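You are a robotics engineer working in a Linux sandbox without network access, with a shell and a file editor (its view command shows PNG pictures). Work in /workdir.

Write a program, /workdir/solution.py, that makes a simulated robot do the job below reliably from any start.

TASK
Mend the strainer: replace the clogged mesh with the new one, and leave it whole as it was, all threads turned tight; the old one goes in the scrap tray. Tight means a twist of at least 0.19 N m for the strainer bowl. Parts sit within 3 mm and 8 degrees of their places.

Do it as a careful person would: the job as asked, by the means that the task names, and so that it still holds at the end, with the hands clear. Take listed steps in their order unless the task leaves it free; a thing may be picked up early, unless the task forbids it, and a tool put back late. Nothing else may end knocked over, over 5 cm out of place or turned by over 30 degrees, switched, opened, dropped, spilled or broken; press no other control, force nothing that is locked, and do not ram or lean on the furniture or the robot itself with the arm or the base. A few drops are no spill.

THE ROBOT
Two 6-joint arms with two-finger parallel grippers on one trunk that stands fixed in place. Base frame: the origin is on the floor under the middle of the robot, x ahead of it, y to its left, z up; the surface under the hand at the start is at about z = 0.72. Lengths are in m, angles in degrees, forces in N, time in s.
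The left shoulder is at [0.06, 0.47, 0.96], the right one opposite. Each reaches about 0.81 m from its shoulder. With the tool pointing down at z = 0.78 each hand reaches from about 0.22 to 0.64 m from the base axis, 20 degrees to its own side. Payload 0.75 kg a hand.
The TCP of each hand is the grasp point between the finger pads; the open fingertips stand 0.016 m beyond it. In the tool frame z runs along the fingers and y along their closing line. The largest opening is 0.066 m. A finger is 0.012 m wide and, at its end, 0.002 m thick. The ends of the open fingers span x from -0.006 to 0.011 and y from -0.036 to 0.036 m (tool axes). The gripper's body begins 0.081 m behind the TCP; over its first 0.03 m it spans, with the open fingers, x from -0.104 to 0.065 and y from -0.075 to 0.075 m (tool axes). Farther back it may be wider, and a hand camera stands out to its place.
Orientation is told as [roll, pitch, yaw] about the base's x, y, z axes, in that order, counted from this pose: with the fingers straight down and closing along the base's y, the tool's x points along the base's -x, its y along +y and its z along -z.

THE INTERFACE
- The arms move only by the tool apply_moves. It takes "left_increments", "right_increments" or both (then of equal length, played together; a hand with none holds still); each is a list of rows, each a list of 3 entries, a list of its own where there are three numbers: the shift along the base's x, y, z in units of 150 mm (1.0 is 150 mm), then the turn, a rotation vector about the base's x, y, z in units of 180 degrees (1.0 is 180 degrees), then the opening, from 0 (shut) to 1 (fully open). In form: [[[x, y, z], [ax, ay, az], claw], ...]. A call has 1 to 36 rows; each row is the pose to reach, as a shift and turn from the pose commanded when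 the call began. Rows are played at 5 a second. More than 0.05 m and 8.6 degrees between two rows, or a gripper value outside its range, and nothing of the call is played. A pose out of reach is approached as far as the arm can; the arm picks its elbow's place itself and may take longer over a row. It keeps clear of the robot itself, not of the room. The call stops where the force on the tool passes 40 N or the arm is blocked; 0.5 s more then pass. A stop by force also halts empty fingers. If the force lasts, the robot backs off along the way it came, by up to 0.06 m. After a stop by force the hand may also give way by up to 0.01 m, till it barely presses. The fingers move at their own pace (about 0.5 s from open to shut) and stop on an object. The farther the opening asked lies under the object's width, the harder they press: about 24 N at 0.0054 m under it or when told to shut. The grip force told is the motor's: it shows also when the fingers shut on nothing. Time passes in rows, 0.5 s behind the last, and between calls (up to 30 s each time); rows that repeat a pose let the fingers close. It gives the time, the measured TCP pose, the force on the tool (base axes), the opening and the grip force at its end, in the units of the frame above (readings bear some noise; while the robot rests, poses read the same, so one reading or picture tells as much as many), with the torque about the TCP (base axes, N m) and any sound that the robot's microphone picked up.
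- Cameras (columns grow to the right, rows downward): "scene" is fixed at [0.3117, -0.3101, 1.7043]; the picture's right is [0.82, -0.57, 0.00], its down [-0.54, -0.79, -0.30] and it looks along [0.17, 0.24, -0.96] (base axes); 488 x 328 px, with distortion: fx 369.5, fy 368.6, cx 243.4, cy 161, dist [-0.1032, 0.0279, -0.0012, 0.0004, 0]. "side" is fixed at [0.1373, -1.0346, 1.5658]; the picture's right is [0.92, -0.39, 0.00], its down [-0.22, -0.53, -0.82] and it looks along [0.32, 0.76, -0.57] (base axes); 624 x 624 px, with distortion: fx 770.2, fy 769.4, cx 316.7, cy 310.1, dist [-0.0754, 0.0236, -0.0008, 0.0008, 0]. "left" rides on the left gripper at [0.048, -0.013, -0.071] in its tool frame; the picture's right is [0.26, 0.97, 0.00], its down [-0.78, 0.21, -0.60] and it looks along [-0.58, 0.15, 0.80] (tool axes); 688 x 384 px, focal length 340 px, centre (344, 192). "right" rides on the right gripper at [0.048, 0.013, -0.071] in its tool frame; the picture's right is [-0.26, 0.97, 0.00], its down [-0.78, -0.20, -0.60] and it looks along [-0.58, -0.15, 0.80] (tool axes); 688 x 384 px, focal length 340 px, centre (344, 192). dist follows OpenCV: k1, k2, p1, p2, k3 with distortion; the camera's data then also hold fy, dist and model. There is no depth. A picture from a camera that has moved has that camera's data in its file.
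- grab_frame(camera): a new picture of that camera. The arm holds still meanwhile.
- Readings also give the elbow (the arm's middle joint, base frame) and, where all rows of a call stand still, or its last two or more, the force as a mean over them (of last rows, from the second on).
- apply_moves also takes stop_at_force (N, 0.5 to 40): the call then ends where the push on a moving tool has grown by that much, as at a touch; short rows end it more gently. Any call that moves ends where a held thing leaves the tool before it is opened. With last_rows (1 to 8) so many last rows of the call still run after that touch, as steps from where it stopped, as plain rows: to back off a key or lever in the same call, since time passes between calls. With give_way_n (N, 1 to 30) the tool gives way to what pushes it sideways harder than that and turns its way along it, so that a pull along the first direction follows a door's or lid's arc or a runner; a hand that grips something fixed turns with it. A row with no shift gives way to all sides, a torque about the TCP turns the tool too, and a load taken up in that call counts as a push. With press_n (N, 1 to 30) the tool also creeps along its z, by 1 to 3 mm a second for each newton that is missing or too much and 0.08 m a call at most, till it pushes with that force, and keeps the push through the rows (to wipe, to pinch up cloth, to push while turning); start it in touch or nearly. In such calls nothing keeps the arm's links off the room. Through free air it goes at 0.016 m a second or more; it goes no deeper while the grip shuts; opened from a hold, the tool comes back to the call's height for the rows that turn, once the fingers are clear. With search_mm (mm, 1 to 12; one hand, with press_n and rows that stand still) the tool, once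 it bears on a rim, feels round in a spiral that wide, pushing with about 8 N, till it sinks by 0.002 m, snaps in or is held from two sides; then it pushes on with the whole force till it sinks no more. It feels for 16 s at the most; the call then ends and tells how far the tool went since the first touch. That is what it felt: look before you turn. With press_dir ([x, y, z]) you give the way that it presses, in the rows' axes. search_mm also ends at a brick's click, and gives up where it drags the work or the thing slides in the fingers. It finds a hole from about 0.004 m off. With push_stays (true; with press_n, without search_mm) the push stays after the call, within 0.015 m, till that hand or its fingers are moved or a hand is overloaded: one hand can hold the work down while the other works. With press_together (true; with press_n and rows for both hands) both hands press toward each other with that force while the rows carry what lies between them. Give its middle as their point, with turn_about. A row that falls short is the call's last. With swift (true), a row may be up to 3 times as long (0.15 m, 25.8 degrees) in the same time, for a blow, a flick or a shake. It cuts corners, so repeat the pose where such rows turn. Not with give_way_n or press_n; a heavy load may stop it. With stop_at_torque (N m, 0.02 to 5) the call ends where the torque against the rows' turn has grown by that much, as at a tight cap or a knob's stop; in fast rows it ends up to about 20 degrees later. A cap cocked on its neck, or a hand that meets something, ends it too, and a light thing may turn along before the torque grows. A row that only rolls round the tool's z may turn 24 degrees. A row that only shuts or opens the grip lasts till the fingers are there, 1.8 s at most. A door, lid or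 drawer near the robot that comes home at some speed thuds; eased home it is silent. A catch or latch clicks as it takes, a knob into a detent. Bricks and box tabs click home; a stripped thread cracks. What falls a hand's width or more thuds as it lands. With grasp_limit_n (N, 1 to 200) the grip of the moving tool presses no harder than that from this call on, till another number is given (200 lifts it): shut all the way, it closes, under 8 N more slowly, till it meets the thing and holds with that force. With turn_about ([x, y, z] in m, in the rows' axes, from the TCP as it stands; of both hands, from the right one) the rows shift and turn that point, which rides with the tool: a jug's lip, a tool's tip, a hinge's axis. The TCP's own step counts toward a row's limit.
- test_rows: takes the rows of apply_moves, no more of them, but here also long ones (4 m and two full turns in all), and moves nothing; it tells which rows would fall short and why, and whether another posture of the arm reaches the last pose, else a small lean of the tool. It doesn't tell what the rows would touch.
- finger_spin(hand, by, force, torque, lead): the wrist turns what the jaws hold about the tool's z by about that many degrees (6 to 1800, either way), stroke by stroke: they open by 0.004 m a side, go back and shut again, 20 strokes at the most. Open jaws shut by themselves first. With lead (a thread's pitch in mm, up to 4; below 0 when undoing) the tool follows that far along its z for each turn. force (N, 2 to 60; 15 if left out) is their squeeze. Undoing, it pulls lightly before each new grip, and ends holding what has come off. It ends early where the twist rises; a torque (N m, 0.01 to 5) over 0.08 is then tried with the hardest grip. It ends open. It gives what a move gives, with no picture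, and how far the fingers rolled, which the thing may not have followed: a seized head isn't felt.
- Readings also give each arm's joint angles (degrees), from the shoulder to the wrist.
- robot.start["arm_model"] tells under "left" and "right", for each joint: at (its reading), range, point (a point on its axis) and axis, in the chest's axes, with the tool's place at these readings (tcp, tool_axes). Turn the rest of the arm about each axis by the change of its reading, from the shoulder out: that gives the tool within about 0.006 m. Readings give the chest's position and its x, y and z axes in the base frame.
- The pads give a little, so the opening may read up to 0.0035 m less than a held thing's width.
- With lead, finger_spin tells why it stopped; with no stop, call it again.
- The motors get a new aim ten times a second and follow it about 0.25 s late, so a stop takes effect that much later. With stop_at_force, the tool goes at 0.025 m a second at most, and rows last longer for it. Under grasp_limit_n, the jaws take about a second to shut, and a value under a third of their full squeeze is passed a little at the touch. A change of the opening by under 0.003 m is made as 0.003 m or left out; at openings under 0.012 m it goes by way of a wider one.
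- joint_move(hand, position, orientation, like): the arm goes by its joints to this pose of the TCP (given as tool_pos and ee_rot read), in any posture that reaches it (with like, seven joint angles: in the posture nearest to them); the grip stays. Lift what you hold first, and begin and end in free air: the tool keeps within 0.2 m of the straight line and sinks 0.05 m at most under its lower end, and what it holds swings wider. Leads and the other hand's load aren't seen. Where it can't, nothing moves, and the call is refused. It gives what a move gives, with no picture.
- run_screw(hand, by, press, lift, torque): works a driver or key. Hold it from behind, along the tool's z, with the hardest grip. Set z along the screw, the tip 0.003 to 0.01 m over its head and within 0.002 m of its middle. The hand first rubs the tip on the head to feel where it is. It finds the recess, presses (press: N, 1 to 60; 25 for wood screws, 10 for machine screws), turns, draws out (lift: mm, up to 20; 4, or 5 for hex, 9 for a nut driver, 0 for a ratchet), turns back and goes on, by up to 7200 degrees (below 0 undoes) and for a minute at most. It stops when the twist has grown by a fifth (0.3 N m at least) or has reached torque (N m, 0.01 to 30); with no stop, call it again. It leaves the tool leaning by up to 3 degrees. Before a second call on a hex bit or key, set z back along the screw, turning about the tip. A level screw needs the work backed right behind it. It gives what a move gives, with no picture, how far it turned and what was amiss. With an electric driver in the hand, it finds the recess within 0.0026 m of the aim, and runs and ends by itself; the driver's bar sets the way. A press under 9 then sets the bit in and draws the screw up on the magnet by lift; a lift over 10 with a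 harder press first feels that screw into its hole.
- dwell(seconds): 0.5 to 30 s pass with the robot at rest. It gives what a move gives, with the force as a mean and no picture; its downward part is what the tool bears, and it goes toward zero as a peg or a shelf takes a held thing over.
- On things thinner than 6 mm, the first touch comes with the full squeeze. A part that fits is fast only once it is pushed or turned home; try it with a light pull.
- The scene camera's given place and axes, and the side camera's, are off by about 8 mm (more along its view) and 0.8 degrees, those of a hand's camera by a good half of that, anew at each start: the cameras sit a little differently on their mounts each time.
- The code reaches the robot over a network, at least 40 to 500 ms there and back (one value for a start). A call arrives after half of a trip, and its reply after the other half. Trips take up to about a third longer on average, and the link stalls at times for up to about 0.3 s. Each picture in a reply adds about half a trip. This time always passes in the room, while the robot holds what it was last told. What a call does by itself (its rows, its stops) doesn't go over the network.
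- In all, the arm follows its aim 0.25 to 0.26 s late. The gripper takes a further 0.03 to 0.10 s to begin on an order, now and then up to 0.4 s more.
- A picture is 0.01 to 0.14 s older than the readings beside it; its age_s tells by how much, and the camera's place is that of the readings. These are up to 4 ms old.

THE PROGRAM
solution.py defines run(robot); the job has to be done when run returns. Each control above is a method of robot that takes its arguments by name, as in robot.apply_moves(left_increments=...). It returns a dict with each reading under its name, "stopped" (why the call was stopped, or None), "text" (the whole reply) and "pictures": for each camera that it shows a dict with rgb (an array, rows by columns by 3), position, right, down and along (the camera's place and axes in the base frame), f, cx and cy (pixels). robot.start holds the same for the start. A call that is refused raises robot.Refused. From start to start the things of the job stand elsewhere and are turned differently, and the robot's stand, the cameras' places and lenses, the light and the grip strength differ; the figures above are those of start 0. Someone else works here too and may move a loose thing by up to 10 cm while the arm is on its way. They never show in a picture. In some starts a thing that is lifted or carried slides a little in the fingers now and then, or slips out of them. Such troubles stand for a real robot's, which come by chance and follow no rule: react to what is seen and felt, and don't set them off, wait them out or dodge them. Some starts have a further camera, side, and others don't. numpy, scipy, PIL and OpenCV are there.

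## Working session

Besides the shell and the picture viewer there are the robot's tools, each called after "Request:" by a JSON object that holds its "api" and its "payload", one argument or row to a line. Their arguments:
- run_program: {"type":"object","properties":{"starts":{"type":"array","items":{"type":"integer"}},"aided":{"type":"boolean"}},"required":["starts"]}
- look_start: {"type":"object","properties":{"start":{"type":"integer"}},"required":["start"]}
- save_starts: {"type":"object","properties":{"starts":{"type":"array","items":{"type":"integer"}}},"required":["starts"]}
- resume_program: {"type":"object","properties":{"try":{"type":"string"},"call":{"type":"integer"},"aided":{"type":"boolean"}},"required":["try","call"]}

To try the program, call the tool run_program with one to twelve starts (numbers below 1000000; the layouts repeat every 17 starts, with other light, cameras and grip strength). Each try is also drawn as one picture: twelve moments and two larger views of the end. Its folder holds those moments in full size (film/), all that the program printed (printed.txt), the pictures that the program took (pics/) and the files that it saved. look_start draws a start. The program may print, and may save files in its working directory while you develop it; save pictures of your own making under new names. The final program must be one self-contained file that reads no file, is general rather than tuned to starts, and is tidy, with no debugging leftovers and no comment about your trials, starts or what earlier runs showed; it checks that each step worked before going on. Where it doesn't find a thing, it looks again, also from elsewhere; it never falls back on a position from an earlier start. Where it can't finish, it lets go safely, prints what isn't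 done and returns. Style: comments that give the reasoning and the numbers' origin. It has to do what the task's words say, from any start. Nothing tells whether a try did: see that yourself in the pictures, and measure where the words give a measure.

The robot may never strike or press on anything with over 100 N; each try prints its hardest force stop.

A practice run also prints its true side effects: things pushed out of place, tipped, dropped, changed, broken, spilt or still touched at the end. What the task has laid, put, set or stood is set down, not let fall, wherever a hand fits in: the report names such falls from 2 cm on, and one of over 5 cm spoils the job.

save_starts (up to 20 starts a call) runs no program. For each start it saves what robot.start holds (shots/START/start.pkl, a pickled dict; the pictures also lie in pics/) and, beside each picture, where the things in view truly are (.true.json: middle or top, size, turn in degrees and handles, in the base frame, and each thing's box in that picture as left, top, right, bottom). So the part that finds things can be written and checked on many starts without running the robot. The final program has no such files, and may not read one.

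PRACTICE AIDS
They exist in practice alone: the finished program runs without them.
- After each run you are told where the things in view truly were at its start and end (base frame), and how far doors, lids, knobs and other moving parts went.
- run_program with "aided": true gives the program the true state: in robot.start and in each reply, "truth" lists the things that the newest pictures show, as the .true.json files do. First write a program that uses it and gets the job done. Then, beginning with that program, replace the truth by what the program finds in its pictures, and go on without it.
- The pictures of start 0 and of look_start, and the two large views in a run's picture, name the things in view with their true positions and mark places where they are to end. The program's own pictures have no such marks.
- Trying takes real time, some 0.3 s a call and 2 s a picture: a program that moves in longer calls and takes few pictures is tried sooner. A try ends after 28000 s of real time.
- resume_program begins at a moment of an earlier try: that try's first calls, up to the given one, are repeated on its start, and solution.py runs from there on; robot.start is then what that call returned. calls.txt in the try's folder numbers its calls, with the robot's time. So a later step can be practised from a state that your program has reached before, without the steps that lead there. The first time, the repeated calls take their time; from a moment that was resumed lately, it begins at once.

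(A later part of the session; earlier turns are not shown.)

```bash
cd /workdir; wc -l src/*; cat src/e_job.py
```

```text
   82 src/a_geom.py
  196 src/b_cam.py
  105 src/c_kit.py
  216 src/c_parts.py
  127 src/c_room.py
  316 src/d_arm.py
  701 src/e_job.py
 1743 total
# ---------------------------------------------------------------- the job

PAD = np.array([0.003, 0.0, 0.008])     # the middle of the finger pads, in the tool frame
# Rolled nearly half round, the hand carries its camera on the far side, so that the camera
# looks down on the work even where the fingers lean forward to gain reach.
FLIPPED = 160
ROLLS = (FLIPPED, -FLIPPED, 130, -130, 100, -100, 65, -65, 30, -30, 0)
LEANS = range(0, -49, -6)
CRUISE_Z = BOARD_Z + BOWL.height + 0.04  # at this height the hand clears a bowl that stands anywhere
SEEN, SURELY_SEEN = 0.35, 0.55          # a fit's merit where a part is expected, and anywhere else
# The thread runs free for three turns, and may catch up to a turn late. Then the twist grows by
# 0.016 N m a degree to 0.3 N m, and steeply beyond. The wrist's reading of it wavers by
# 0.05 N m, and the bowl would roll out of the jaws at 0.75 N m.
FREE_TURN, UNDO_TURN, LONGEST_TURN, TIGHT_TWIST = 1040, 1300, 1560, 0.30


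class Mishap(Exception):
    """Something did not go as planned, and the step has to begin afresh."""


def tilt_of(pose):
    return angle_between(pose[:3, 2], UP)


def grip_pose(height, lean):
    """The tool in a part's frame, with the pads at this height on its axis."""
    return frame(UP * height, tool_axes(0, lean)) @ frame(-PAD)


class Job:
    def __init__(self, robot):
        self.robot, self.bench = robot, Bench()
        self.arms = [Arm(robot, "right"), Arm(robot, "left")]
        self.arm = None                 # the arm at work; the other one rests at the side
        self.part = self.held = None    # the part in the hand, and its pose in the tool frame
        self.first_held = None          # that pose when it was taken
        self.width = 0.0                # what the opening reads while that part is held
        self.last_seen = np.zeros(3)    # where it was taken, or where it slipped out
        self.turned = 0                 # degrees by which the bowl has been turned in this go

    # ---- getting about

    def load(self):
        """The part in the hand, as solids in the tool frame."""
        return [apply(self.held, self.part.cloud)] if self.part else []

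    def in_hand(self):
        """The fingers and what they hold, as solids in the kit frame."""
        return [apply(self.arm.pose, solid) for solid in finger_solids(self.arm.opening) + self.load()]

    def check(self, reply):
        if self.part and self.arm.opening < self.width - 0.004:
            raise Mishap(f"the {self.part.name} slipped out of the fingers")
        if reply["stopped"]:
            raise Mishap(reply["stopped"])

    def travel(self, end):
        """Take the empty hand over everything to the end pose."""
        arm = self.arm
        headroom = self.bench.headroom(hand_solids(FULL_OPENING), 0.025)
        # It also keeps to the cruising height, as things may have been moved unseen.
        path = arm.route(end, lambda pose: max(headroom(pose), CRUISE_Z - pose[2, 3]))
        if path[0][2, 3] > arm.pose[2, 3] + 0.005:
            self.check(arm.move(path[0], pace=0.012))
        if arm.astray:
            arm.wake()
        self.check(arm.move(*path[1:], end))

    def rest(self):
        if self.arm:
            arm = self.arm
            spot = arm.shoulder + arm.into_kit[:3, :3] @ [0.25, 0.03 * arm.side, 0.03]
            self.travel(frame(spot, tool_axes(arm.heading(spot) + FLIPPED * arm.side)))
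        self.arm = None

    def use(self, arm):
        if arm is not self.arm:
            self.rest()
            self.arm = arm
            arm.errors[STAND] = np.r_[self.bench.stand[:2, 3], rotvec(self.bench.stand[:3, :3])[2]]
            arm.doubt_kit(0.001, 0.001)

    def nearest_arms(self, point):
        return sorted(self.arms, key=lambda arm: np.linalg.norm(arm.shoulder - point))

    # ---- seeing

    def look(self):
        arm = self.arm
        view = arm.look(self.bench.solids() + [apply(arm.pose, solid) for solid in self.load()])
        self.bench.move_stand(level_pose(*arm.errors[STAND]))
        return view

    def survey(self, spot, arm=None, distance=0.28, slant=0):
        """Look down on a spot through the gap between the fingers, from `slant` degrees to the right."""
        self.use(arm or self.nearest_arms(spot)[0])
        arm = self.arm
        heading = arm.heading(spot)
        sideways = rotation(np.radians(slant) * rotation(UP * np.radians(heading))[:, 0])
        for lean, roll in product((-30, -15, 0), (FLIPPED, 145, 130)):
            axes = sideways @ tool_axes(heading + roll * arm.side, lean)
            eye = spot - distance * axes @ unit(np.array([-0.38, 0, 1]))
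            pose = arm.drawn_in(frame(eye, axes) @ frame(-arm.mount[:3, 3]))
            if arm.reaches(pose):
                break
        self.travel(pose)
        view = self.look()
        if view.fit.sound:
            self.bench.note_bare_wood(view)
        return view

    def surveys(self, near):
        """Views of a place, and then of all the table, the nearer places first."""
        yield self.survey(np.r_[near[:2], BOARD_Z])
        spots = [np.array([x, y, BOARD_Z]) for x in (-0.07, 0.04, 0.15) for y in (-0.42, -0.27, -0.12, 0.12, 0.27, 0.4)]
        for spot in sorted(spots, key=lambda spot: np.linalg.norm(spot - near) + 0.2 * (spot[1] * near[1] < 0)):
            yield self.survey(spot)

    def find_kit(self):
        """Place the kit frame from a fixed camera, and set each arm's errors by a first look."""
        for self.arm in self.arms:
            self.arm.wake()
            spot = self.arm.shoulder + [0.25, 0.03 * self.arm.side, 0.03]
            self.check(self.arm.move(*self.arm.route(frame(spot, tool_axes(FLIPPED * self.arm.side)), lambda pose: 0)))
        self.arm = None
        for camera in sorted({"scene", "side"} & set(self.robot.start["pictures"])):
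            view = View(self.robot.grab_frame(camera=camera)["pictures"][camera])
            kit, area = match_level(view, np.array([0.5, 0, BOARD_Z]), (0.25, 0.35), np.radians(np.arange(-44, 45, 2)),
                                    [(BOARD, WOOD, 1), (PLATE, SLATE, 1)])
            if area > 0.02:
                break
        else:
            raise Trouble("the kit's board is not to be seen")
        for arm in self.arms:
            arm.into_kit = np.linalg.inv(kit)
        for arm in self.nearest_arms(np.zeros(3))[::-1]:
            views = (self.survey(np.array([x, 0.12 * arm.side, BOARD_Z]), arm, 0.32) for x in (0.03, -0.03, 0.09))
            if not any(view.fit.sound and view.fit.stand_hits > 25 for view in views):
                raise Trouble(f"the {arm.name} camera does not make out the strainer's stand")
            for x in (0.1, -0.02):
                view = self.survey(np.array([x, 0.2 * arm.side, BOARD_Z]), arm)
                if self.bench.tray is None:
                    self.see_tray(view)
                if NEW_MESH not in self.bench.poses:
                    self.search(NEW_MESH, view)
        # Nothing is taken apart before the new mesh and the place for the old one are known.
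        if self.bench.tray is None:
            self.find_tray()
        if NEW_MESH not in self.bench.poses:
            self.find(NEW_MESH)

    def see_tray(self, view):
        """Look for the red tray: within 0.12 m of where it was, or else anywhere on the board."""
        old = self.bench.tray
        middle, half = (np.r_[BOARD[:2], 0], BOARD[2:]) if old is None else (old[:3, 3], (0.12, 0.12))
        view.hide(self.in_hand())
        tray, area = match_level(view, middle + UP * 0.75, half, np.radians(np.arange(-90, 90, 6)),
                                 [(TRAY, RED, 1), (TRAY, WOOD, -1)])
        # An eighth of the tray must show; the old mesh alone is smaller than that.
        if area > 0.002:
            self.bench.tray = tray
        return area > 0.002

    def find_tray(self):
        if not any(map(self.see_tray, self.surveys((self.bench.stand if self.bench.tray is None else self.bench.tray)[:3, 3]))):
            raise Trouble("the scrap tray is nowhere to be seen")

    def track(self, part, view):
        """Whether the part is where it was thought to be; its pose is bettered if so."""
        pose, seated = self.bench.poses[part], self.bench.on_strainer(part)
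        fit = part.track(view, pose, (0.002, 0.004, 0.15) if seated else (0.005, 0.002, 0.15), NECK_Z * seated)
        if fit.merit > SEEN:
            self.bench.poses[part] = fit.pose
        return fit.merit > SEEN

    def sightings(self, part, view, rests):
        """Fits of the part in one of these rests anywhere in the view, off the strainer."""
        bench, hidden = self.bench, view.hidden
        view.hide(self.in_hand() + bench.decoys(view.pose[:3, 3]) + bench.solids(part)
                  + [cylinder(0.017, NECK_Z, 0.865) + bench.axis(0)])
        fits, view.hidden = part.search(view, bench.ground, rests), hidden
        # A standing part's round top is harder to mistake than the straight sides of a lying one.
        return [fit for fit in fits if within(TABLE, np.eye(4), part.middle(fit.pose))
                and fit.merit > SURELY_SEEN - 0.1 * (tilt_of(fit.pose) < 25)]

    def neighbours(self, spot, but=None):
        """The parts on the board that a move of 0.1 m could bring under a hand at this spot."""
        return [part for part, pose in self.bench.poses.items() if part is not but
                and np.linalg.norm((pose[:3, 3] - spot)[:2]) < 0.2 and self.bench.ground(pose[:3, 3]) == BOARD_Z]

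    def watch(self, parts, view):
        """Whether one of these parts is seen to stand in a new place, which is then noted."""
        moved = False
        for part in parts:
            old = self.bench.poses[part]
            if part.track(view, old, (0.002, 0.002, 0.15)).merit < SURELY_SEEN:
                for fit in self.sightings(part, view, part.rests[:1])[:1]:
                    if 0.01 < np.linalg.norm((fit.pose - old)[:2, 3]) < 0.12:
                        self.bench.poses[part], moved = fit.pose, True
        return moved

    def search(self, part, view):
        """Whether the part stands or lies anywhere in the view, off the strainer."""
        bench, eye = self.bench, view.pose[:3, 3]
        fits = self.sightings(part, view, part.rests)
        if not fits:
            return False
        # One outline can suit several poses, or be chance: a view from another side decides.
        spot = part.middle(fits[0].pose)
        left = np.sign(np.cross(spot - self.nearest_arms(spot)[0].shoulder, eye - spot)[2])
        for slant in (15 * left, -15 * left):
            view = self.survey(spot, slant=slant)
            best = max((part.track(view, fit.pose, (0.002, 0.002, 0.04)) for fit in fits), key=lambda fit: fit.merit)
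            if best.merit > SEEN:
                bench.poses[part] = best.pose
                return True
        return False

    def find(self, part):
        """Look for a part where it was, on the strainer and all over the table."""
        bench = self.bench
        for view in self.surveys(part.middle(bench.poses[part]) if part in bench.poses else self.last_seen):
            if part in bench.poses and self.track(part, view):
                return
            if self.may_sit(part) and view.shows(view.project(bench.axis(part.seat + part.height))):
                # It may have fallen back into its seat, and sit there askew.
                fit = part.track(view, frame(bench.axis(part.seat + 0.003)), (0.002, 0.005, 3), NECK_Z)
                if fit.merit > SURELY_SEEN:
                    bench.poses[part] = fit.pose
                    return
            if self.search(part, view):
                return
        raise Trouble(f"the {part.name} is nowhere to be seen")

    def may_sit(self, part):
        """Whether the strainer is in a state to have this part on top."""
        others = [other for other in self.bench.poses if other is not part and self.bench.on_strainer(other)]
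        return len(others) == {PLUG: 1, BOWL: 2}.get(part, 0)

    def feel(self, view):
        """Measure how the part lies in the fingers."""
        part, pose = self.part, self.arm.pose
        before, pad = pose @ self.held, apply(pose, PAD)
        floor = NECK_Z * (np.linalg.norm((before - self.bench.stand)[:2, 3]) < 0.015)
        down = -unit(UP - pose[2, 1] * pose[:3, 1])
        ways = np.array([down, np.cross(pose[:3, 1], down), pose[:3, 1]])

        def fit_near(slide, turn, spread):
            # The flat pads let it slide down, along them and turn about their closing line; the
            # other ways are only the camera's own error.
            placed = lambda x: turned(shifted(before, slide * down + x[:3] @ ways), (turn + x[3]) * ways[2] + x[4] * ways[1], pad)
            return part.fit(view, placed, spread, floor, True)

        fit = fit_near(0, 0, [0.002, 0.0015, 0.0004, 0.012, 0.004])
        if fit.share < 0.75:
            # It may have slid by anything up to its whole length over the pads. Such a fit has to
            # find clearly more of the outline, by the square root of the number of points.
            left = apply(before, part.cloud)[:, 2].max() - pad[2]
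            slid = [fit_near(slide, turn, [0.004, 0.002, 0.0004, 0.06, 0.004])
                    for slide in np.arange(0, max(left, 0) + 0.004, 0.01) for turn in (0, -0.2, 0.2)]
            fit = max([fit] + [each for each in slid if (each.pose - before)[2, 3] < 0.006],
                      key=lambda each: each.share * np.sqrt(len(each.good)) + (each is fit))
        if fit.share > 0.4:
            self.held = np.linalg.inv(pose) @ fit.pose

    # ---- planning

    def fits(self, arm, tool, *rises):
        """Whether the arm can go straight down to this pose from the heights that `rises` ask for."""
        if arm.stretch(tool) > WRIST_REACH or rises[0](tool) > 0:
            return False
        return arm.reaches(tool) and arm.stretch(shifted(tool, UP * max(rises[1](tool), 0))) <= WRIST_REACH

    def stances(self, part, pose, arm):
        """Ways to take a part: (cost, its pose, the tool in its frame, the tilt to set it down at)."""
        middle, tilt = part.middle(pose), tilt_of(pose)
        if tilt < 25:
            return [(k - lean, part.posed(middle, 0, arm.heading(middle) + roll * arm.side), grip_pose(part.holds[0][0], lean), 0)
                    for lean in LEANS for k, roll in enumerate(ROLLS)]
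        toward = np.degrees(np.arctan2(pose[1, 2], pose[0, 2]))
        yaws = (toward, toward + 180) if part.bore else (toward,)
        # A cylinder may be taken off its middle, where something else is in the way there.
        heights = part.holds[1][0] + part.height * np.array([0, 0.15, -0.2, 0.28, -0.4] if len(part.stack) == 1 else [0])
        stances = []
        for yaw, sign, (rank, height) in product(yaws, (-1, 1), enumerate(heights)):
< truncated lines 294-426 >
...w):
                self.check(arm.move(arm.drawn_in(shifted(arm.pose, 0.1 * UP))))
                if not self.see_tray(self.look()):
                    raise Mishap("the tray is not where it was")
            if np.linalg.norm((spots(arm) - part.middle(goal))[:, :2], axis=1).min() < 0.02:
                return goal
        raise Mishap(f"the place for the {part.name} keeps changing")

    def let_go(self, goal):
        """Open, go up, and see whether the part stays at the goal."""
        arm, part = self.arm, self.part
        self.check(arm.set_claw(1.0))
        self.bench.poses[part], self.part = goal, None
        self.check(arm.move(self.above(part, arm.pose), pace=0.008))
        if not self.track(part, self.look()):
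            raise Mishap(f"the {part.name} did not stay as it was put")

    def set_down(self, spots, tilt=0, in_tray=False):
        if not in_tray and self.neighbours(spots(self.arm)[0]) and self.arm.pose[2, 3] > CRUISE_Z:
            # Before going down between the other parts, see that they are where they were.
            self.bring(spots, tilt, lowest=min(self.arm.pose[2, 3], CRUISE_Z + 0.02))
        goal = self.bring(spots, tilt, in_tray)
        tool = goal @ np.linalg.inv(self.held)
        self.check(self.arm.move(shifted(tool, 0.006 * UP), pace=0.006))
        # The soft arm takes up 3 mm too much without harm, and the height is known to that.
        self.check(self.arm.move(shifted(tool, -0.003 * UP), pace=0.003, free=False))
        self.let_go(self.part.resting(np.r_[goal[:2, 3], self.bench.ground(goal[:3, 3])], 0, 0) if 0 < abs(tilt) < 50 else goal)

    def check_grip(self):
        """A part that has slid or turned far in the fingers is better set down and taken anew."""
        moved = np.linalg.inv(self.first_held) @ self.held
        pad = apply(np.linalg.inv(self.held), PAD)
        if np.linalg.norm(apply(moved, pad) - pad) > 0.012 or tilt_of(moved) > 12:
            raise Mishap(f"the {self.part.name} has slid in the fingers")

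    def level_over_seat(self):
        """The height of the held part's foot, once it is found to be upright on the strainer's axis."""
        pose = self.arm.pose @ self.held
        if np.linalg.norm((pose - self.bench.stand)[:2, 3]) > 0.009 or tilt_of(pose) > 12:
            raise Mishap(f"the {self.part.name} hangs askew over the strainer")
        return pose[2, 3]

    def insert(self):
        """Put the part in the hand into its seat. It has 2 to 3 mm of play at the rim."""
        arm, part = self.arm, self.part
        # Hanging lower than thought it would hit the strainer, so it halts just clear of that.
        for short in (part.radius + 0.03, 0):
            self.check_grip()
            axes = self.bring(self.seating(part), 0, short=short)[:3, :3]
        tool = lambda z, aside=0: frame(self.bench.axis(z) + aside, axes) @ np.linalg.inv(self.held)
        self.check(arm.settle(tool(self.level_over_seat())))
        for aside in np.vstack([np.zeros((2, 3)), ring(0.002, 0, 5)]):
            self.check(arm.move(tool(part.rim + 0.005, aside), pace=0.006))
            self.feel(self.look())
            self.level_over_seat()
            self.check(arm.settle(tool(part.rim + 0.003, aside)))
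            # Friction may leave the hand 0.008 m short; on the rim, the soft arm presses with 4 N.
            self.check(arm.move(tool(part.rim - 0.015, aside), pace=0.002, free=False))
            self.feel(self.look())
            # The bowl stands round the mesh even on the rim, so that it may be let go there too.
            if self.level_over_seat() < part.rim + (0.006 if part is BOWL else -0.003):
                self.check(arm.move(tool(part.seat - 0.002, aside), pace=0.003, free=False))
                return self.let_go(frame(self.bench.axis(part.seat), axes))
            arm.doubt_kit(0.0005, 0)
        raise Mishap(f"the {part.name} does not go in")

    def seating(self, part):
        return lambda arm: [self.bench.axis(part.seat)]

    def parking(self, part, near, shun=None):
        return lambda arm: self.bench.free_spots(part, near, arm.shoulder, shun)

    def recover(self):
        """After a mishap: set down what is held, open the hand and raise it."""
        arm, part = self.arm, self.part
        if part and arm.opening >= self.width - 0.004:
            pose = arm.pose @ self.held
            if np.linalg.norm(pose[:3, 3] - self.last_seen) > 0.008:
                lies = tilt_of(pose) > 50
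                try:
                    return self.set_down(self.parking(part, pose[:3, 3]), 90 * lies)
                except (Mishap, Trouble):
                    if self.part:
                        # No good place is within reach, so it goes down on whatever is under it.
                        drop = self.bench.headroom(hand_solids(self.width) + self.load(), 0)(arm.pose)
                        arm.move(shifted(arm.pose, UP * min(drop, 0)), pace=0.006, free=False)
            else:
                self.bench.poses[part] = pose
        if self.part:
            self.last_seen, self.part = arm.pose[:3, 3], None
        arm.set_claw(1.0)
        arm.move(arm.drawn_in(shifted(arm.pose, 0.04 * UP)), pace=0.01, free=False)
        arm.doubt_kit(0.003, 0.001)

    def carry(self, part, spots, put, done):
        """Take a part to one of spots(arm) and put() it there, till done() holds for what is seen."""
        sure, failed = self.bench.on_strainer(part), []
        for _ in range(10):
            try:
                if not sure:
                    self.find(part)
                if done():
                    return
                pose = self.bench.poses[part]
                lies = tilt_of(pose) >= 25
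                direct = not lies and self.plan(part, spots, failed)
                # What lies, or cannot go straight to its place, is first stood up on the board.
                places = self.parking(part, pose[:3, 3] if lies else self.bench.axis(0))
                way = direct or self.plan(part, places, failed)
                if not way:
                    self.make_room(part)
                    continue
                arm, grip, opening, tilt = way
                failed.append(self.bench.poses[part] @ grip)
                self.use(arm)
                self.take(part, grip, opening)
                put() if direct else self.set_down(places, tilt)
                failed.pop()
                sure = True
            except Mishap as mishap:
                print(f"Trying again: {mishap}.")
                self.recover()
                sure = False
        raise Trouble(f"the {part.name} could not be put in its place")

    def make_room(self, part):
        """Move away the nearest loose part that may keep the hand from this one."""
        poses, spot = self.bench.poses, part.middle(self.bench.poses[part])
        distance = lambda other: np.linalg.norm((other.middle(poses[other]) - spot)[:2])
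        others = [other for other in (BOWL, NEW_MESH) if other is not part and other in poses
                  and not self.bench.on_strainer(other) and distance(other) < 0.14]
        if not others:
            raise Trouble(f"no hand gets at the {part.name} where it is")
        other = min(others, key=distance)
        spots = self.parking(other, poses[other][:3, 3], shun=spot)
        self.carry(other, spots, lambda: self.set_down(spots), lambda: distance(other) > 0.14 and tilt_of(poses[other]) < 25)

    def park(self, part):
        spots = self.parking(part, self.bench.axis(0) + 0.05 * unit(self.nearest_arms(np.zeros(3))[0].shoulder * [0, 1, 0]))
        self.carry(part, spots, lambda: self.set_down(spots),
                   lambda: not self.bench.on_strainer(part) and tilt_of(self.bench.poses[part]) < 25)

    def scrap(self, part):
        self.find_tray()
        spots = lambda arm: self.bench.tray[:3, 3] + np.vstack([TRAY_Z * UP, ring(0.015, TRAY_Z, 4)])
        self.carry(part, spots, lambda: self.set_down(spots, in_tray=True),
                   lambda: within(TRAY, self.bench.tray, part.middle(self.bench.poses[part]), -0.012))

    def seat(self, part):
        def done():
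            pose = self.bench.poses[part]
            off = pose[:3, 3] - self.bench.axis(part.seat)
            return tilt_of(pose) < 8 and np.hypot(*off[:2]) < 0.004 and abs(off[2]) < 0.003
        self.carry(part, self.seating(part), self.insert, done)

    # ---- the thread

    def strokes(self):
        """The arm, grip and swing to either side with which the bowl is turned.

        Where upright fingers do not reach, they lean, and the hand goes round on a cone.
        """
        for lean in (0, 8, 12, 16, 20, 25, 30):
            for arm in self.nearest_arms(self.bench.axis(NECK_Z)):
                grip, foot = grip_pose(BOWL.holds[0][0], lean), self.bench.axis(BOWL.seat)
                for swing in range(150, 59, -10):
                    tools = [frame(foot, rotation(UP * np.radians(arm.heading(foot) + side * swing))) @ grip for side in (1, -1)]
                    if all(arm.reaches(tool) for tool in tools):
                        return arm, grip, swing
        raise Trouble("no hand reaches the bowl to turn it")

    def swing(self, pose, angle, climb=0.0, **options):
        """Carry the hand from this pose round the strainer's axis; returns the pose aimed at."""
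        shares = np.linspace(0, 1, int(abs(angle) / 7.5) + 2)[1:]
        path = [shifted(turned(pose, UP * np.radians(angle * share), self.bench.axis(0)), UP * climb * share) for share in shares]
        self.arm.follow(path, free=self.arm.claw > 0, **options)
        return path[-1]

    def twist_felt(self):
        """The twist against closing, as the mean of two readings."""
        replies = self.arm.reply, self.robot.dwell(seconds=0.5)
        return -np.mean([reply[self.arm.name + "_moment"] for reply in replies], 0) @ self.arm.pose[:3, 2]

    def turn_bowl(self, way, fast):
        """Undo the bowl (way 1) or close it (-1), stroke by stroke; returns whether it came tight."""
        arm, grip, swing = self.strokes()
        self.use(arm)
        self.width, heading = BOWL.holds[0][1], arm.heading(self.bench.axis(0))
        # How far the bowl stands over its tight height follows from how far it has been turned.
        level = lambda: np.clip((BOWL_TIGHT_Z if way > 0 else BOWL.seat) + way * PITCH * self.turned / 360, BOWL_TIGHT_Z, BOWL.seat)
        tool = lambda roll: frame(self.bench.axis(level()), rotation(UP * np.radians(heading + roll))) @ grip
        self.travel(self.above(BOWL, tool(0)))
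        self.look()
        self.check(arm.move(self.above(BOWL, tool(0)), tool(0), pace=0.008))
        roll, drags, twist = 0, [], 0
        while twist < TIGHT_TWIST and self.turned < (UNDO_TURN if way > 0 else LONGEST_TURN):
            self.swing(tool(roll), -way * swing - roll)
            self.check(arm.reply)
            roll = -way * swing
            self.look()
            self.check(arm.settle(tool(roll)))
            self.shut(BOWL)
            pose = arm.pose
            while way * roll < swing and twist < TIGHT_TWIST:
                # Near the end of the thread it goes in steps of 5 degrees, and 2 once the twist rises.
                step = 2 if twist > 0.15 else max(5, fast * (FREE_TURN - self.turned))
                angle, z = min(swing - way * roll, 2 * swing if way > 0 else step), level()
                roll, self.turned = roll + way * angle, self.turned + angle
                pose = self.swing(pose, way * angle, level() - z, **({"stop_at_torque": 0.4} if way < 0 and angle > 5 else {}))
                if arm.reply["stopped"] or arm.opening < self.width - 0.003:
                    self.turned -= angle
                    raise Mishap(arm.reply["stopped"] or "the bowl slipped in the fingers")
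                if way < 0:
                    # What the wrist reads while the thread runs free is its own friction.
                    drags.append(self.twist_felt())
                    twist = drags[-1] - np.clip(np.percentile(drags, 25), 0.03, 0.15)
            self.check(arm.set_claw(1.0))
            arm.doubt_kit(0.001, 0.0003)
            self.look()
        self.swing(tool(roll), -roll)
        self.bench.poses[BOWL] = frame(self.bench.axis(level()))
        self.check(arm.move(self.above(BOWL, tool(0)), pace=0.01))
        return twist >= TIGHT_TWIST

    def work_thread(self, way):
        """Turn the bowl all the way; returns whether it came tight, and whether it is seen to be down."""
        self.turned = 0
        for attempt in range(5):
            try:
                tight = self.turn_bowl(way, fast=attempt == 0)
                if not self.track(BOWL, self.look()):
                    self.find(BOWL)
                down = self.bench.poses[BOWL][2, 3] < (BOWL_TIGHT_Z + BOWL.seat) / 2
                return tight, down and self.bench.on_strainer(BOWL)
            except Mishap as mishap:
                print(f"Trying again: {mishap}.")
                self.recover()
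                self.find(BOWL)
                if not self.bench.on_strainer(BOWL):
                    return False, False
        raise Trouble("the bowl cannot be turned")

    def unscrew(self):
        if all(self.work_thread(1)[1] for _ in range(3)):
            raise Trouble("the bowl's thread does not come undone")

    def close(self):
        """Put the bowl on and screw it down; if its thread does not take, begin anew."""
        for _ in range(3):
            self.seat(BOWL)
            if all(self.work_thread(-1)):
                return
            print("Trying again: the bowl did not come down tight.")
            if self.bench.on_strainer(BOWL):
                self.unscrew()
                self.park(BOWL)
        raise Trouble("the bowl's thread does not come tight")


def run(robot):
    job = Job(robot)
    steps = [("find the kit", job.find_kit),
             ("unscrew the bowl", job.unscrew),
             ("take the bowl off", lambda: job.park(BOWL)),
             ("take the plug off", lambda: job.park(PLUG)),
             ("put the clogged mesh in the scrap tray", lambda: job.scrap(OLD_MESH)),
             ("put the new mesh in", lambda: job.seat(NEW_MESH)),
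             ("put the plug back", lambda: job.seat(PLUG)),
             ("screw the bowl back on tight", job.close),
             ("see that the clogged mesh is still in the tray", lambda: job.scrap(OLD_MESH)),
             ("draw the hand back", job.rest)]
    failures = (Trouble, Mishap, robot.Refused)
    try:
        while steps:
            steps[0][1]()
            steps.pop(0)
        print("The strainer is mended.")
    except failures as failure:
        print(f"Giving up: {failure}. Not done: {'; '.join(name for name, _ in steps)}.")
        for step in (job.recover, job.rest) if job.arm else ():
            try:
                step()
            except failures as failure:
                print(f"The hand could not be drawn back: {failure}.")
```

```bash
cd /workdir; sed -n 278,432p src/e_job.py
```

```text
            return [(k - lean, part.posed(middle, 0, arm.heading(middle) + roll * arm.side), grip_pose(part.holds[0][0], lean), 0)
                    for lean in LEANS for k, roll in enumerate(ROLLS)]
        toward = np.degrees(np.arctan2(pose[1, 2], pose[0, 2]))
        yaws = (toward, toward + 180) if part.bore else (toward,)
        # A cylinder may be taken off its middle, where something else is in the way there.
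        heights = part.holds[1][0] + part.height * np.array([0, 0.15, -0.2, 0.28, -0.4] if len(part.stack) == 1 else [0])
        stances = []
        for yaw, sign, (rank, height) in product(yaws, (-1, 1), enumerate(heights)):
            stance = part.posed(middle, sign * tilt, yaw + 90 - 90 * sign)
            # Taken with the fingers slanting from its top end, and set down with an opposite slant
            # of 50 degrees at most, it comes up so far that it tips onto its foot.
            for slant in (45, 40, 50, 30, 20):
                left = max(0, tilt - slant - 50)
                if left < 0.75 * part.steady and (rank < 3):
                    stances.append((5 * sign + 12 * rank + 2 * left, stance, grip_pose(height, sign * (tilt - slant)), sign * left))
            # Failing that, it is laid down again, turned so that it can be taken that way.
            stances += [(100 + abs(slant) + 12 * rank, stance, grip_pose(height, sign * (tilt - slant)), sign * tilt)
                        for slant in (0, 20, -20, 35, -35)]
        return stances

    def placing(self, arm, part, held, spots, tilt, roll):
        """A pose for the part on the first of the spots that the hand can set it down on."""
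        load, hand = [apply(held, part.cloud)], hand_solids(FULL_OPENING)
        rises = self.bench.headroom(hand, 0.005, part), self.bench.headroom(hand + load, 0.012, part)
        # What stays lying gets its top end toward the shoulder; otherwise the roll changes least.
        lies = abs(tilt) > 50
        rolls = ((0, 25, -25, 50, -50) if tilt < 0 else ROLLS[:4]) if lies else ROLLS
        rolls = sorted((arm.side * each for each in rolls), key=lambda each: abs(each - roll))
        for spot, each in product(spots[:None if lies else 40], rolls):
            pose = part.resting(spot, tilt, arm.heading(spot) + each)
            ends = apply(pose, np.outer((0.1, 0.9), UP * part.height))
            if lies and np.linalg.norm((spots[:, None] - ends)[..., :2], axis=2).min(0).max() > 0.012:
                continue
            if self.fits(arm, shifted(pose, 0.002 * UP) @ np.linalg.inv(held), *rises) and (not lies or any(
                    self.fits(arm, stance @ grip, *rises) for cost, stance, grip, _ in self.stances(part, pose, arm) if cost < 70)):
                return pose
        return None

    def plan(self, part, spots, failed):
        """The arm, grip, opening and tilt with which to take the part and set it on one of spots(arm), or None."""
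        pose, hand = self.bench.poses[part], hand_solids(FULL_OPENING)
        self.width = part.holds[int(tilt_of(pose) >= 25)][1]
        places, ways = {arm: spots(arm) for arm in self.arms}, []
        for rank, arm in enumerate(self.nearest_arms(pose[:3, 3])):
            spot = places[arm][0]
            for cost, stance, grip, tilt in self.stances(part, pose, arm):
                take, put = stance @ grip, part.resting(spot, tilt, arm.heading(spot) + FLIPPED * arm.side) @ grip
                # A millimetre of stretch past the easy reach counts as much as a degree of lean.
                cost += 7 * rank + 1000 * min(0.05, sum(max(0, arm.stretch(tool) - EASY_REACH) for tool in (take, put)))
                # What has gone wrong once, as by glare, is tried from another side the next time.
                cost += 15 * sum(np.linalg.norm(gap(take, tool)[3:]) < 0.3 for tool in failed)
                if arm.stretch(take) <= WRIST_REACH:
                    ways.append((cost, arm, stance, grip, tilt))
        # In a tight place the fingers come with 0.006 m of play a side, and may brush what is beside them.
        for opening, margin in ((FULL_OPENING, 0.004), (self.width + 0.012, 0.001)):
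            beside = self.bench.headroom(hand_solids(opening), margin, part)
            for _, arm, stance, grip, tilt in sorted(ways, key=lambda way: way[0]):
                take, held = stance @ grip, np.linalg.inv(grip)
                if (beside(take) <= 0
                        and self.fits(arm, take, beside, self.bench.headroom(hand + [apply(held, part.cloud)], 0.012, part))
                        and self.placing(arm, part, held, places[arm], tilt, arm.roll(take)) is not None):
                    self.bench.poses[part] = stance
                    return arm, grip, opening, tilt
        return None

    # ---- carrying

    def above(self, part, tool):
        """The pose over this one at which the fingertips are 0.012 m higher than the part."""
        top = apply(self.bench.poses[part], part.cloud)[:, 2].max()
        tips = apply(tool, np.vstack(finger_solids(FULL_OPENING)))[:, 2].min()
        return self.arm.drawn_in(shifted(tool, UP * (top + 0.012 - tips)), LONGEST_REACH)

    def approach(self, part, grip, opening):
        """Bring the fingers round the part, having seen from just above that it is there."""
        arm, tool = self.arm, lambda: self.bench.poses[part] @ grip
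        others, over = self.neighbours(tool()[:3, 3], part), self.above(part, tool())
        if others and not self.bench.on_strainer(part):
            self.travel(shifted(over, UP * max(0, CRUISE_Z + 0.005 - over[2, 3])))
            if self.watch(others, self.look()):
                raise Mishap("something has been moved")
        self.travel(over)
        for _ in range(3):
            aimed = tool()
            if not self.track(part, self.look()):
                raise Mishap(f"the {part.name} is not where it was")
            if np.linalg.norm(gap(aimed, tool())[:3]) < 0.005:
                break
            self.check(arm.move(self.above(part, tool())))
        if opening < FULL_OPENING:
            self.check(arm.settle(self.above(part, tool())))
            arm.set_claw(opening / FULL_OPENING)
        self.check(arm.move(self.above(part, tool()), tool(), pace=0.008))
        self.check(arm.settle(tool()))

    def shut(self, part):
        self.check(self.arm.set_claw(0.0))
        if abs(self.arm.opening - self.width) > 0.003:
            raise Mishap(f"the fingers did not close on the {part.name}")

    def take(self, part, grip, opening):
        arm = self.arm
        self.approach(part, grip, opening)
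        self.shut(part)
        self.part = part
        self.held = self.first_held = np.linalg.inv(grip)
        self.last_seen = self.bench.poses.pop(part)[:3, 3]
        start = arm.pose
        rise = self.bench.headroom(hand_solids(self.width) + self.load(), 0.015)(start)
        self.check(arm.move(shifted(start, 0.014 * UP), pace=0.005, free=False))
        if part is BOWL and arm.pose[2, 3] < start[2, 3] + 0.003:
            self.recover()
            self.unscrew()
            raise Mishap("the bowl's thread still held it")
        self.check(arm.move(arm.drawn_in(shifted(start, UP * max(rise, 0.03)), LONGEST_REACH), pace=0.012))
        self.feel(self.look())

    def bring(self, spots, tilt, in_tray=False, short=0.0, lowest=0.0):
        """Carry the part till it hangs over one of spots(arm); gives the pose that it is to have there.

        The hand halts `short` of that place, and keeps over the height `lowest`.
        """
        arm, part = self.arm, self.part
        for _ in range(5):
            goal = self.placing(arm, part, self.held, spots(arm), tilt, arm.roll(arm.pose))
            if goal is None:
                raise Mishap(f"the {part.name} cannot be set down as it is held")
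            headroom = self.bench.headroom(hand_solids(self.width) + self.load(), 0.015)
            ground = self.bench.headroom(self.load(), 0)
            # It is carried no higher than it must be: 0.02 m over the board.
            path = arm.route(goal @ np.linalg.inv(self.held),
                             lambda pose: max(headroom(pose), ground(pose) + 0.02, lowest - pose[2, 3]))
            if path[0][2, 3] > arm.pose[2, 3] + 0.005:
                self.check(arm.move(path[0], pace=0.01))
            leg = [pose for pose in path[1:] if np.linalg.norm((pose - path[-1])[:2, 3]) >= short]
            self.check(arm.move(*leg or path[:1], pace=0.014))
            view = self.look()
            self.feel(view)
            if lowest:
                self.watch(self.neighbours(goal[:3, 3]), view)
            if in_tray and not self.see_tray(view):
                self.check(arm.move(arm.drawn_in(shifted(arm.pose, 0.1 * UP))))
                if not self.see_tray(self.look()):
                    raise Mishap("the tray is not where it was")
            if np.linalg.norm((spots(arm) - part.middle(goal))[:, :2], axis=1).min() < 0.02:
                return goal
        raise Mishap(f"the place for the {part.name} keeps changing")

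    def let_go(self, goal):
        """Open, go up, and see whether the part stays at the goal."""
        arm, part = self.arm, self.part
        self.check(arm.set_claw(1.0))
        self.bench.poses[part], self.part = goal, None
        self.check(arm.move(self.above(part, arm.pose), pace=0.008))
        if not self.track(part, self.look()):
```

```bash
cd /workdir; cat src/a_geom.py src/c_kit.py src/c_room.py
```

```text
from itertools import product

import cv2
import numpy as np
from scipy.spatial import ConvexHull
from scipy.spatial.transform import Rotation

UP = np.array([0.0, 0.0, 1.0])


class Trouble(Exception):
    """A step did not work and cannot be made good."""


# ---------------------------------------------------------------- poses (4 x 4 matrices)

def frame(position=(0, 0, 0), axes=np.eye(3)):
    pose = np.eye(4)
    pose[:3, :3], pose[:3, 3] = axes, position
    return pose


def rotation(vector):
    return cv2.Rodrigues(np.asarray(vector, float))[0]


def rotvec(axes):
    return Rotation.from_matrix(axes).as_rotvec()


def twist(step):
    """The pose that six numbers stand for: a shift and a rotation vector."""
    return frame(step[:3], rotation(step[3:6]))


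def nudged(pose, step):
    """The pose shifted, and turned about its own origin, along the outer axes."""
    return frame(pose[:3, 3] + step[:3], rotation(step[3:6]) @ pose[:3, :3])


def shifted(pose, shift):
    return frame(pose[:3, 3] + shift, pose[:3, :3])


def turned(pose, vector, pivot):
    """The pose turned by a rotation vector about a point."""
    return frame(pivot, rotation(vector)) @ shifted(pose, -pivot)


def gap(start, end):
    """The step with which nudged() leads from start to end."""
    return np.r_[end[:3, 3] - start[:3, 3], rotvec(end[:3, :3] @ start[:3, :3].T)]


def apply(pose, points):
    return np.asarray(points, float) @ pose[:3, :3].T + pose[:3, 3]


def unit(vectors):
    return vectors / (np.linalg.norm(vectors, axis=-1, keepdims=True) + 1e-12)


def angle_between(a, b):
    return np.degrees(np.arccos(np.clip(unit(a) @ unit(b), -1, 1)))


def wrapped(degrees):
    return (degrees + 180) % 360 - 180


def slopes(function, x, step=1e-5):
    """Jacobian by forward differences."""
    base = function(x)
    return np.stack([(function(x + step * e) - base) / step for e in np.eye(len(x))], -1)


def tool_axes(heading, lean=0.0, roll=0.0):
    """Fingers down, then rolled, then leaning forward by `lean` toward `heading` (degrees)."""
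    turn = Rotation.from_euler("zyz", [roll, -lean, heading], degrees=True).as_matrix()
    return turn @ np.diag([-1.0, 1.0, -1.0])


# ---------------------------------------------------------------- the kit
# The kit frame has its origin under the strainer's axis, z as in the base frame and the
# board's long side along y. Sizes (m) were measured on the kit and in pictures of it.

TABLE_Z, BOARD_Z, PLATE_Z, NECK_Z = 0.72, 0.732, 0.744, 0.798
TRAY_Z, TRAY_RIM_Z = 0.736, 0.757
BOARD = (0.04, 0.0, 0.15, 0.37)                 # middle x, y; half sizes x, y
PLATE = (0.0, 0.0, 0.0596, 0.0848)
LABEL = (-0.0501, 0.0, 0.00684, 0.0554)
TRAY = (0.0, 0.0, 0.06, 0.07)
TABLE = (0.035, -0.04, 0.185, 0.48)             # from its front edge to the card and the next kit

# Colours beside the wood's (see colour_gap), with how far they spread in light and shade.
WOOD = (0.0, 0.0, 0.0), (0.7, 0.12, 0.14)
SLATE = (-0.4, -0.25, 0.35), (0.6, 0.12, 0.1)
RED = (-0.8, 0.76, 0.16), (0.7, 0.25, 0.25)

WOOD_TO_TABLE, WOOD_TO_SHADE = step_judge((0.58, 0.39, 0.27)), step_judge((0.82, 0.72, 0.67))
PLATE_TO_WOOD, LABEL_TO_PLATE = step_judge((-0.52, -0.33, -0.08)), step_judge((0.72, 0.62, 0.53))
FINGER_TO_REST = step_judge((-1.2, -1.1, -0.95))


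def rectangle(shape, eye, counts):
    """Points along a level rectangle, their tangents, and whether their side faces the eye."""
    x, y, half_x, half_y = shape
    corners = np.array([[-1, -1], [1, -1], [1, 1], [-1, 1], [-1, -1]]) * [half_x, half_y] + [x, y]
    points, tangents, facing = [], [], []
    for i in range(4):
        side, count = corners[i + 1] - corners[i], counts[i % 2]
        points += list(corners[i] + np.outer((np.arange(count) + 0.5) / count, side))
        tangents += [np.r_[unit(side), 0]] * count
        facing += [(eye[:2] - corners[i]) @ [side[1], -side[0]] > 0] * count
    return np.array(points), np.array(tangents), np.array(facing)


def level_pose(x, y, yaw):
    return frame([x, y, 0], rotation(UP * yaw))


def board_edges(eye):
    """The board's edges as seen from the eye: points, tangents and judges."""
    points, tangents, facing = rectangle(BOARD, eye, (40, 100))
    return (np.c_[points, np.full(len(points), BOARD_Z)], tangents,
            np.where(facing, WOOD_TO_SHADE, WOOD_TO_TABLE))


def stand_edges(eye):
    """The same for the stand's plate and its label, in the stand's own frame."""
    plate, plate_along, facing = rectangle(PLATE, eye, (30, 42))
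    label, label_along, _ = rectangle(LABEL, eye, (4, 28))
    # Where a side of the plate shows, it is that side's foot that meets the wood.
    heights = np.r_[np.where(facing, BOARD_Z, PLATE_Z), np.full(len(label), PLATE_Z + 0.0003)]
    return (np.c_[np.vstack([plate, label]), heights], np.vstack([plate_along, label_along]),
            np.repeat([PLATE_TO_WOOD, LABEL_TO_PLATE], [len(plate), len(label)]))


def ring(radius, z, count=24):
    turn = np.arange(count) * 2 * np.pi / count
    return np.c_[radius * np.cos(turn), radius * np.sin(turn), np.full(count, z)]


def cylinder(radius, bottom, top):
    return np.vstack([ring(radius, z) for z in np.linspace(bottom, top, int((top - bottom) / 0.015) + 2)])


def box(*spans):
    return np.stack(np.meshgrid(*spans), -1).reshape(-1, 3)


def body_solids():
    """The strainer's brass body: its pipe along y and its upright neck."""
    return [cylinder(0.019, -0.084, 0.084)[:, [0, 2, 1]] + UP * 0.765, cylinder(0.028, PLATE_Z, NECK_Z)]


def finger_corners(opening, side):
    """The corners of a finger's outline as the hand camera sees it, in the tool frame."""
    corners = np.array([[-0.01734, 0.00431, -0.0293], [-0.00141, 0, 0.0157], [0.00831, 0, 0.0157],
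                        [0.00831, 0.00235, 0.0157], [0.01662, 0.01885, -0.0243]])
    return (corners + [0, opening / 2, 0]) * [1, side, 1]


def finger_edges(opening):
    points, tangents = [], []
    for side in (1, -1):
        corners = finger_corners(opening, side)
        for first, count, margin in ((0, 30, 0.03), (1, 12, 0.12), (3, 30, 0.03)):
            edge = corners[first + 1] - corners[first]
            points += list(corners[first] + np.outer(np.linspace(margin, 1 - margin, count), edge))
            tangents += [-side * edge] * count
    return np.array(points), np.array(tangents)


def finger_solids(opening):
    """Hulls that hold each finger as far back as the camera sees it."""
    hull = np.array([[-0.002, 0, 0.016], [0.009, 0, 0.016], [0.009, 0.003, 0.016], [-0.029, 0.007, -0.06],
                     [0.025, 0.007, -0.06], [0.025, 0.035, -0.06], [-0.029, 0.035, -0.06]])
    return [(hull + [0, opening / 2, 0]) * [1, side, 1] for side in (1, -1)]


def hand_solids(opening):
    """The fingers, the gripper's body as the robot's data give it, and the camera's housing."""
    return finger_solids(opening) + [box((-0.104, 0.065), (-0.075, 0.075), (-0.2, -0.081)),
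                                     box((0.03, 0.068), (-0.03, 0.03), (-0.09, -0.059))]


# ---------------------------------------------------------------- what stands where

def level_grid(middle, half, step):
    """Points on a level, as a picture whose rows run along x."""
    x, y = (np.arange(-round(size / step), round(size / step) + 1) * step for size in half)
    return np.stack(np.meshgrid(x, y, [0.0], indexing="ij"), -1)[:, :, 0] + middle


def within(shape, pose, points, margin=0.0):
    """Whether the points lie over a rectangle that stands at this pose."""
    return (np.abs(apply(np.linalg.inv(pose), points)[..., :2] - shape[:2]) < np.add(shape[2:], margin)).all(-1)


def match_level(view, middle, half, yaws, patches):
    """The pose within `half` of `middle` at which coloured rectangles best cover their colours.

    patches: (rectangle, colour, weight). Returns the pose, and the area (m2) of the first
    patch that is seen to have its colour.
    """
    size = np.hypot(*np.add(np.abs(patches[0][0][:2]), patches[0][0][2:]))
    grid, around = level_grid(middle, np.add(half, size), 0.004), level_grid(np.zeros(3), (size, size), 0.004)
    pixels = view.project(grid)
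    colours = view.colours(sample(view.image, pixels))
    votes = [((2 * likeness(colours, *colour) - 1) * view.shows(pixels)).astype(np.float32) for _, colour, _ in patches]
    best = (-np.inf, None)
    for yaw in yaws:
        areas = [cv2.matchTemplate(vote, within(shape, level_pose(0, 0, yaw), around).astype(np.float32), cv2.TM_CCORR)
                 for vote, (shape, _, _) in zip(votes, patches)]
        spots = grid[len(around) // 2:, len(around) // 2:][:areas[0].shape[0], :areas[0].shape[1]]
        # Of places that fit equally well, as when only a corner is in view, the nearest wins.
        score = sum(area * patch[2] for area, patch in zip(areas, patches)) - 100 * np.linalg.norm(spots - middle, axis=2)
        at = np.unravel_index(score.argmax(), score.shape)
        if score[at] > best[0]:
            best = (score[at], level_pose(*spots[at][:2], yaw))
    return best[1], 0.004 ** 2 * (votes[0] > 0)[within(patches[0][0], best[1], grid)].sum()


class Bench:
    """What is known of the things on the table, in the kit frame."""

    def __init__(self):
        self.stand, self.tray = np.eye(4), None
        # The loose parts as last seen; a part in the hand is not among them.
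        self.poses = {OLD_MESH: frame(UP * OLD_MESH.seat), PLUG: frame(UP * PLUG.seat), BOWL: frame(UP * BOWL_TIGHT_Z)}
        self.spots = level_grid(np.r_[BOARD[:2], BOARD_Z], BOARD[2:], 0.002)
        self.bare = np.zeros(self.spots.shape[:2], bool)

    def axis(self, z):
        return self.stand[:3, 3] + z * UP

    def on_strainer(self, part):
        pose = self.poses.get(part)
        return pose is not None and np.linalg.norm((pose - self.stand)[:2, 3]) < 0.015 and pose[2, 2] > 0.9

    def move_stand(self, stand):
        for part in filter(self.on_strainer, list(self.poses)):
            self.poses[part] = shifted(self.poses[part], (stand - self.stand)[:3, 3])
        self.stand = stand

    def ground(self, points):
        """The height of what lies under the points."""
        in_tray = self.tray is not None and within(TRAY, self.tray, points)
        return np.select([within(PLATE, self.stand, points), in_tray, within(BOARD, np.eye(4), points)],
                         [PLATE_Z, TRAY_Z, BOARD_Z], TABLE_Z)

    def solids(self, without=None):
        return ([apply(self.stand, solid) for solid in body_solids()]
                + [apply(pose, part.cloud) for part, pose in self.poses.items() if part is not without])

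    def decoys(self, eye):
        """What would pass for the sides of a lying part: the edges of board and stand, the tray's walls and label."""
        strokes = list(np.vstack([board_edges(eye)[0], apply(self.stand, stand_edges(eye)[0])])[:, None])
        if self.tray is not None:
            for x, y in rectangle(TRAY, UP, (24, 30))[0]:
                strokes.append(apply(self.tray, [[0.5 * x, 0.85 * y, TRAY_Z], [x, y, TRAY_RIM_Z]]))
        return strokes

    def obstacles(self, without=None):
        """Points on all that a hand or its load could run into, the card behind the board included."""
        card = level_grid([0.22, 0, 0.95], (0, 0.2), 0.02).reshape(-1, 3)
        rims = [(PLATE, self.stand, PLATE_Z)] + [(TRAY, self.tray, TRAY_RIM_Z)] * (self.tray is not None)
        return np.vstack(self.solids(without) + [card] + [
            apply(pose, np.c_[rectangle(shape, UP, (24, 30))[0], np.full(108, z)]) for shape, pose, z in rims])

    def headroom(self, solids, margin, without=None):
        """A function of the hand's pose: how far it must rise for the solids to clear all things."""
        cloud, corners = self.obstacles(without), np.vstack(solids)
        hulls = [np.unique(ConvexHull(solid).equations.round(5), axis=0) for solid in solids]

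        def rise(pose):
            low = apply(pose, corners)
            need = (self.ground(low) - low[:, 2]).max()
            near = cloud[np.linalg.norm((cloud - pose[:3, 3])[:, :2], axis=1) < 0.25] - pose[:3, 3]
            for planes in hulls:
                # A point is inside the hull for the rises between those at which it crosses its faces.
                normals = planes[:, :3] @ pose[:3, :3].T
                upward = normals[:, 2] > -1e-6
                crossing = (near @ normals.T + planes[:, 3] - margin) / np.where(upward, normals[:, 2] + 2e-6, normals[:, 2])
                enters, leaves = crossing[:, upward].max(1), crossing[:, ~upward].min(1)
                need = leaves[enters < leaves].max(initial=need)
            return need
        return rise

    def note_bare_wood(self, view):
        """Mark the spots that show plain wood: of its colour, and without the outline of a peg."""
        pixels = view.project(self.spots)
        colours = view.colours(sample(cv2.GaussianBlur(view.image, (0, 0), 1.0), pixels))
        rough = cv2.morphologyEx(colours, cv2.MORPH_GRADIENT, np.ones((3, 3))).max(2) > 0.2
        self.bare |= view.shows(pixels) & (colour_gap(colours, *WOOD) < 2) & ~rough

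    def free_spots(self, part, near, shoulder, shun=None):
        """Spots on the board with room for the part to stand, the best first; none within 0.16 m of `shun`."""
        room = 0.002 * cv2.distanceTransform(np.pad(self.bare, 1).astype(np.uint8), cv2.DIST_L2, 5)[1:-1, 1:-1]
        spots, room = self.spots[::8, ::8].reshape(-1, 3), room[::8, ::8].ravel()
        apart = np.linalg.norm(spots[:, None, :2] - self.obstacles(part)[:, :2], axis=2).min(1)
        free = (room > part.radius + 0.008) & (apart > part.radius + 0.015) & (self.ground(spots) == BOARD_Z)
        if shun is not None:
            free &= np.linalg.norm((spots - shun)[:, :2], axis=1) > 0.16
        if not free.any():
            raise Trouble(f"there is no room on the board for the {part.name}")
        # Best is a short way, with elbow room, where upright fingers reach with ease (0.53 m from
        # the shoulder), and not by the front edge, where things would roll off.
        cost = (np.linalg.norm((spots - near)[:, :2], axis=1) + 2 * np.clip(part.radius + 0.04 - apart, 0, None)
                + 2 * np.clip(np.linalg.norm((spots - shoulder)[:, :2], axis=1) - 0.53, 0, None) + np.clip(-spots[:, 0], 0, None))
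        return spots[free][np.argsort(cost[free])]
```

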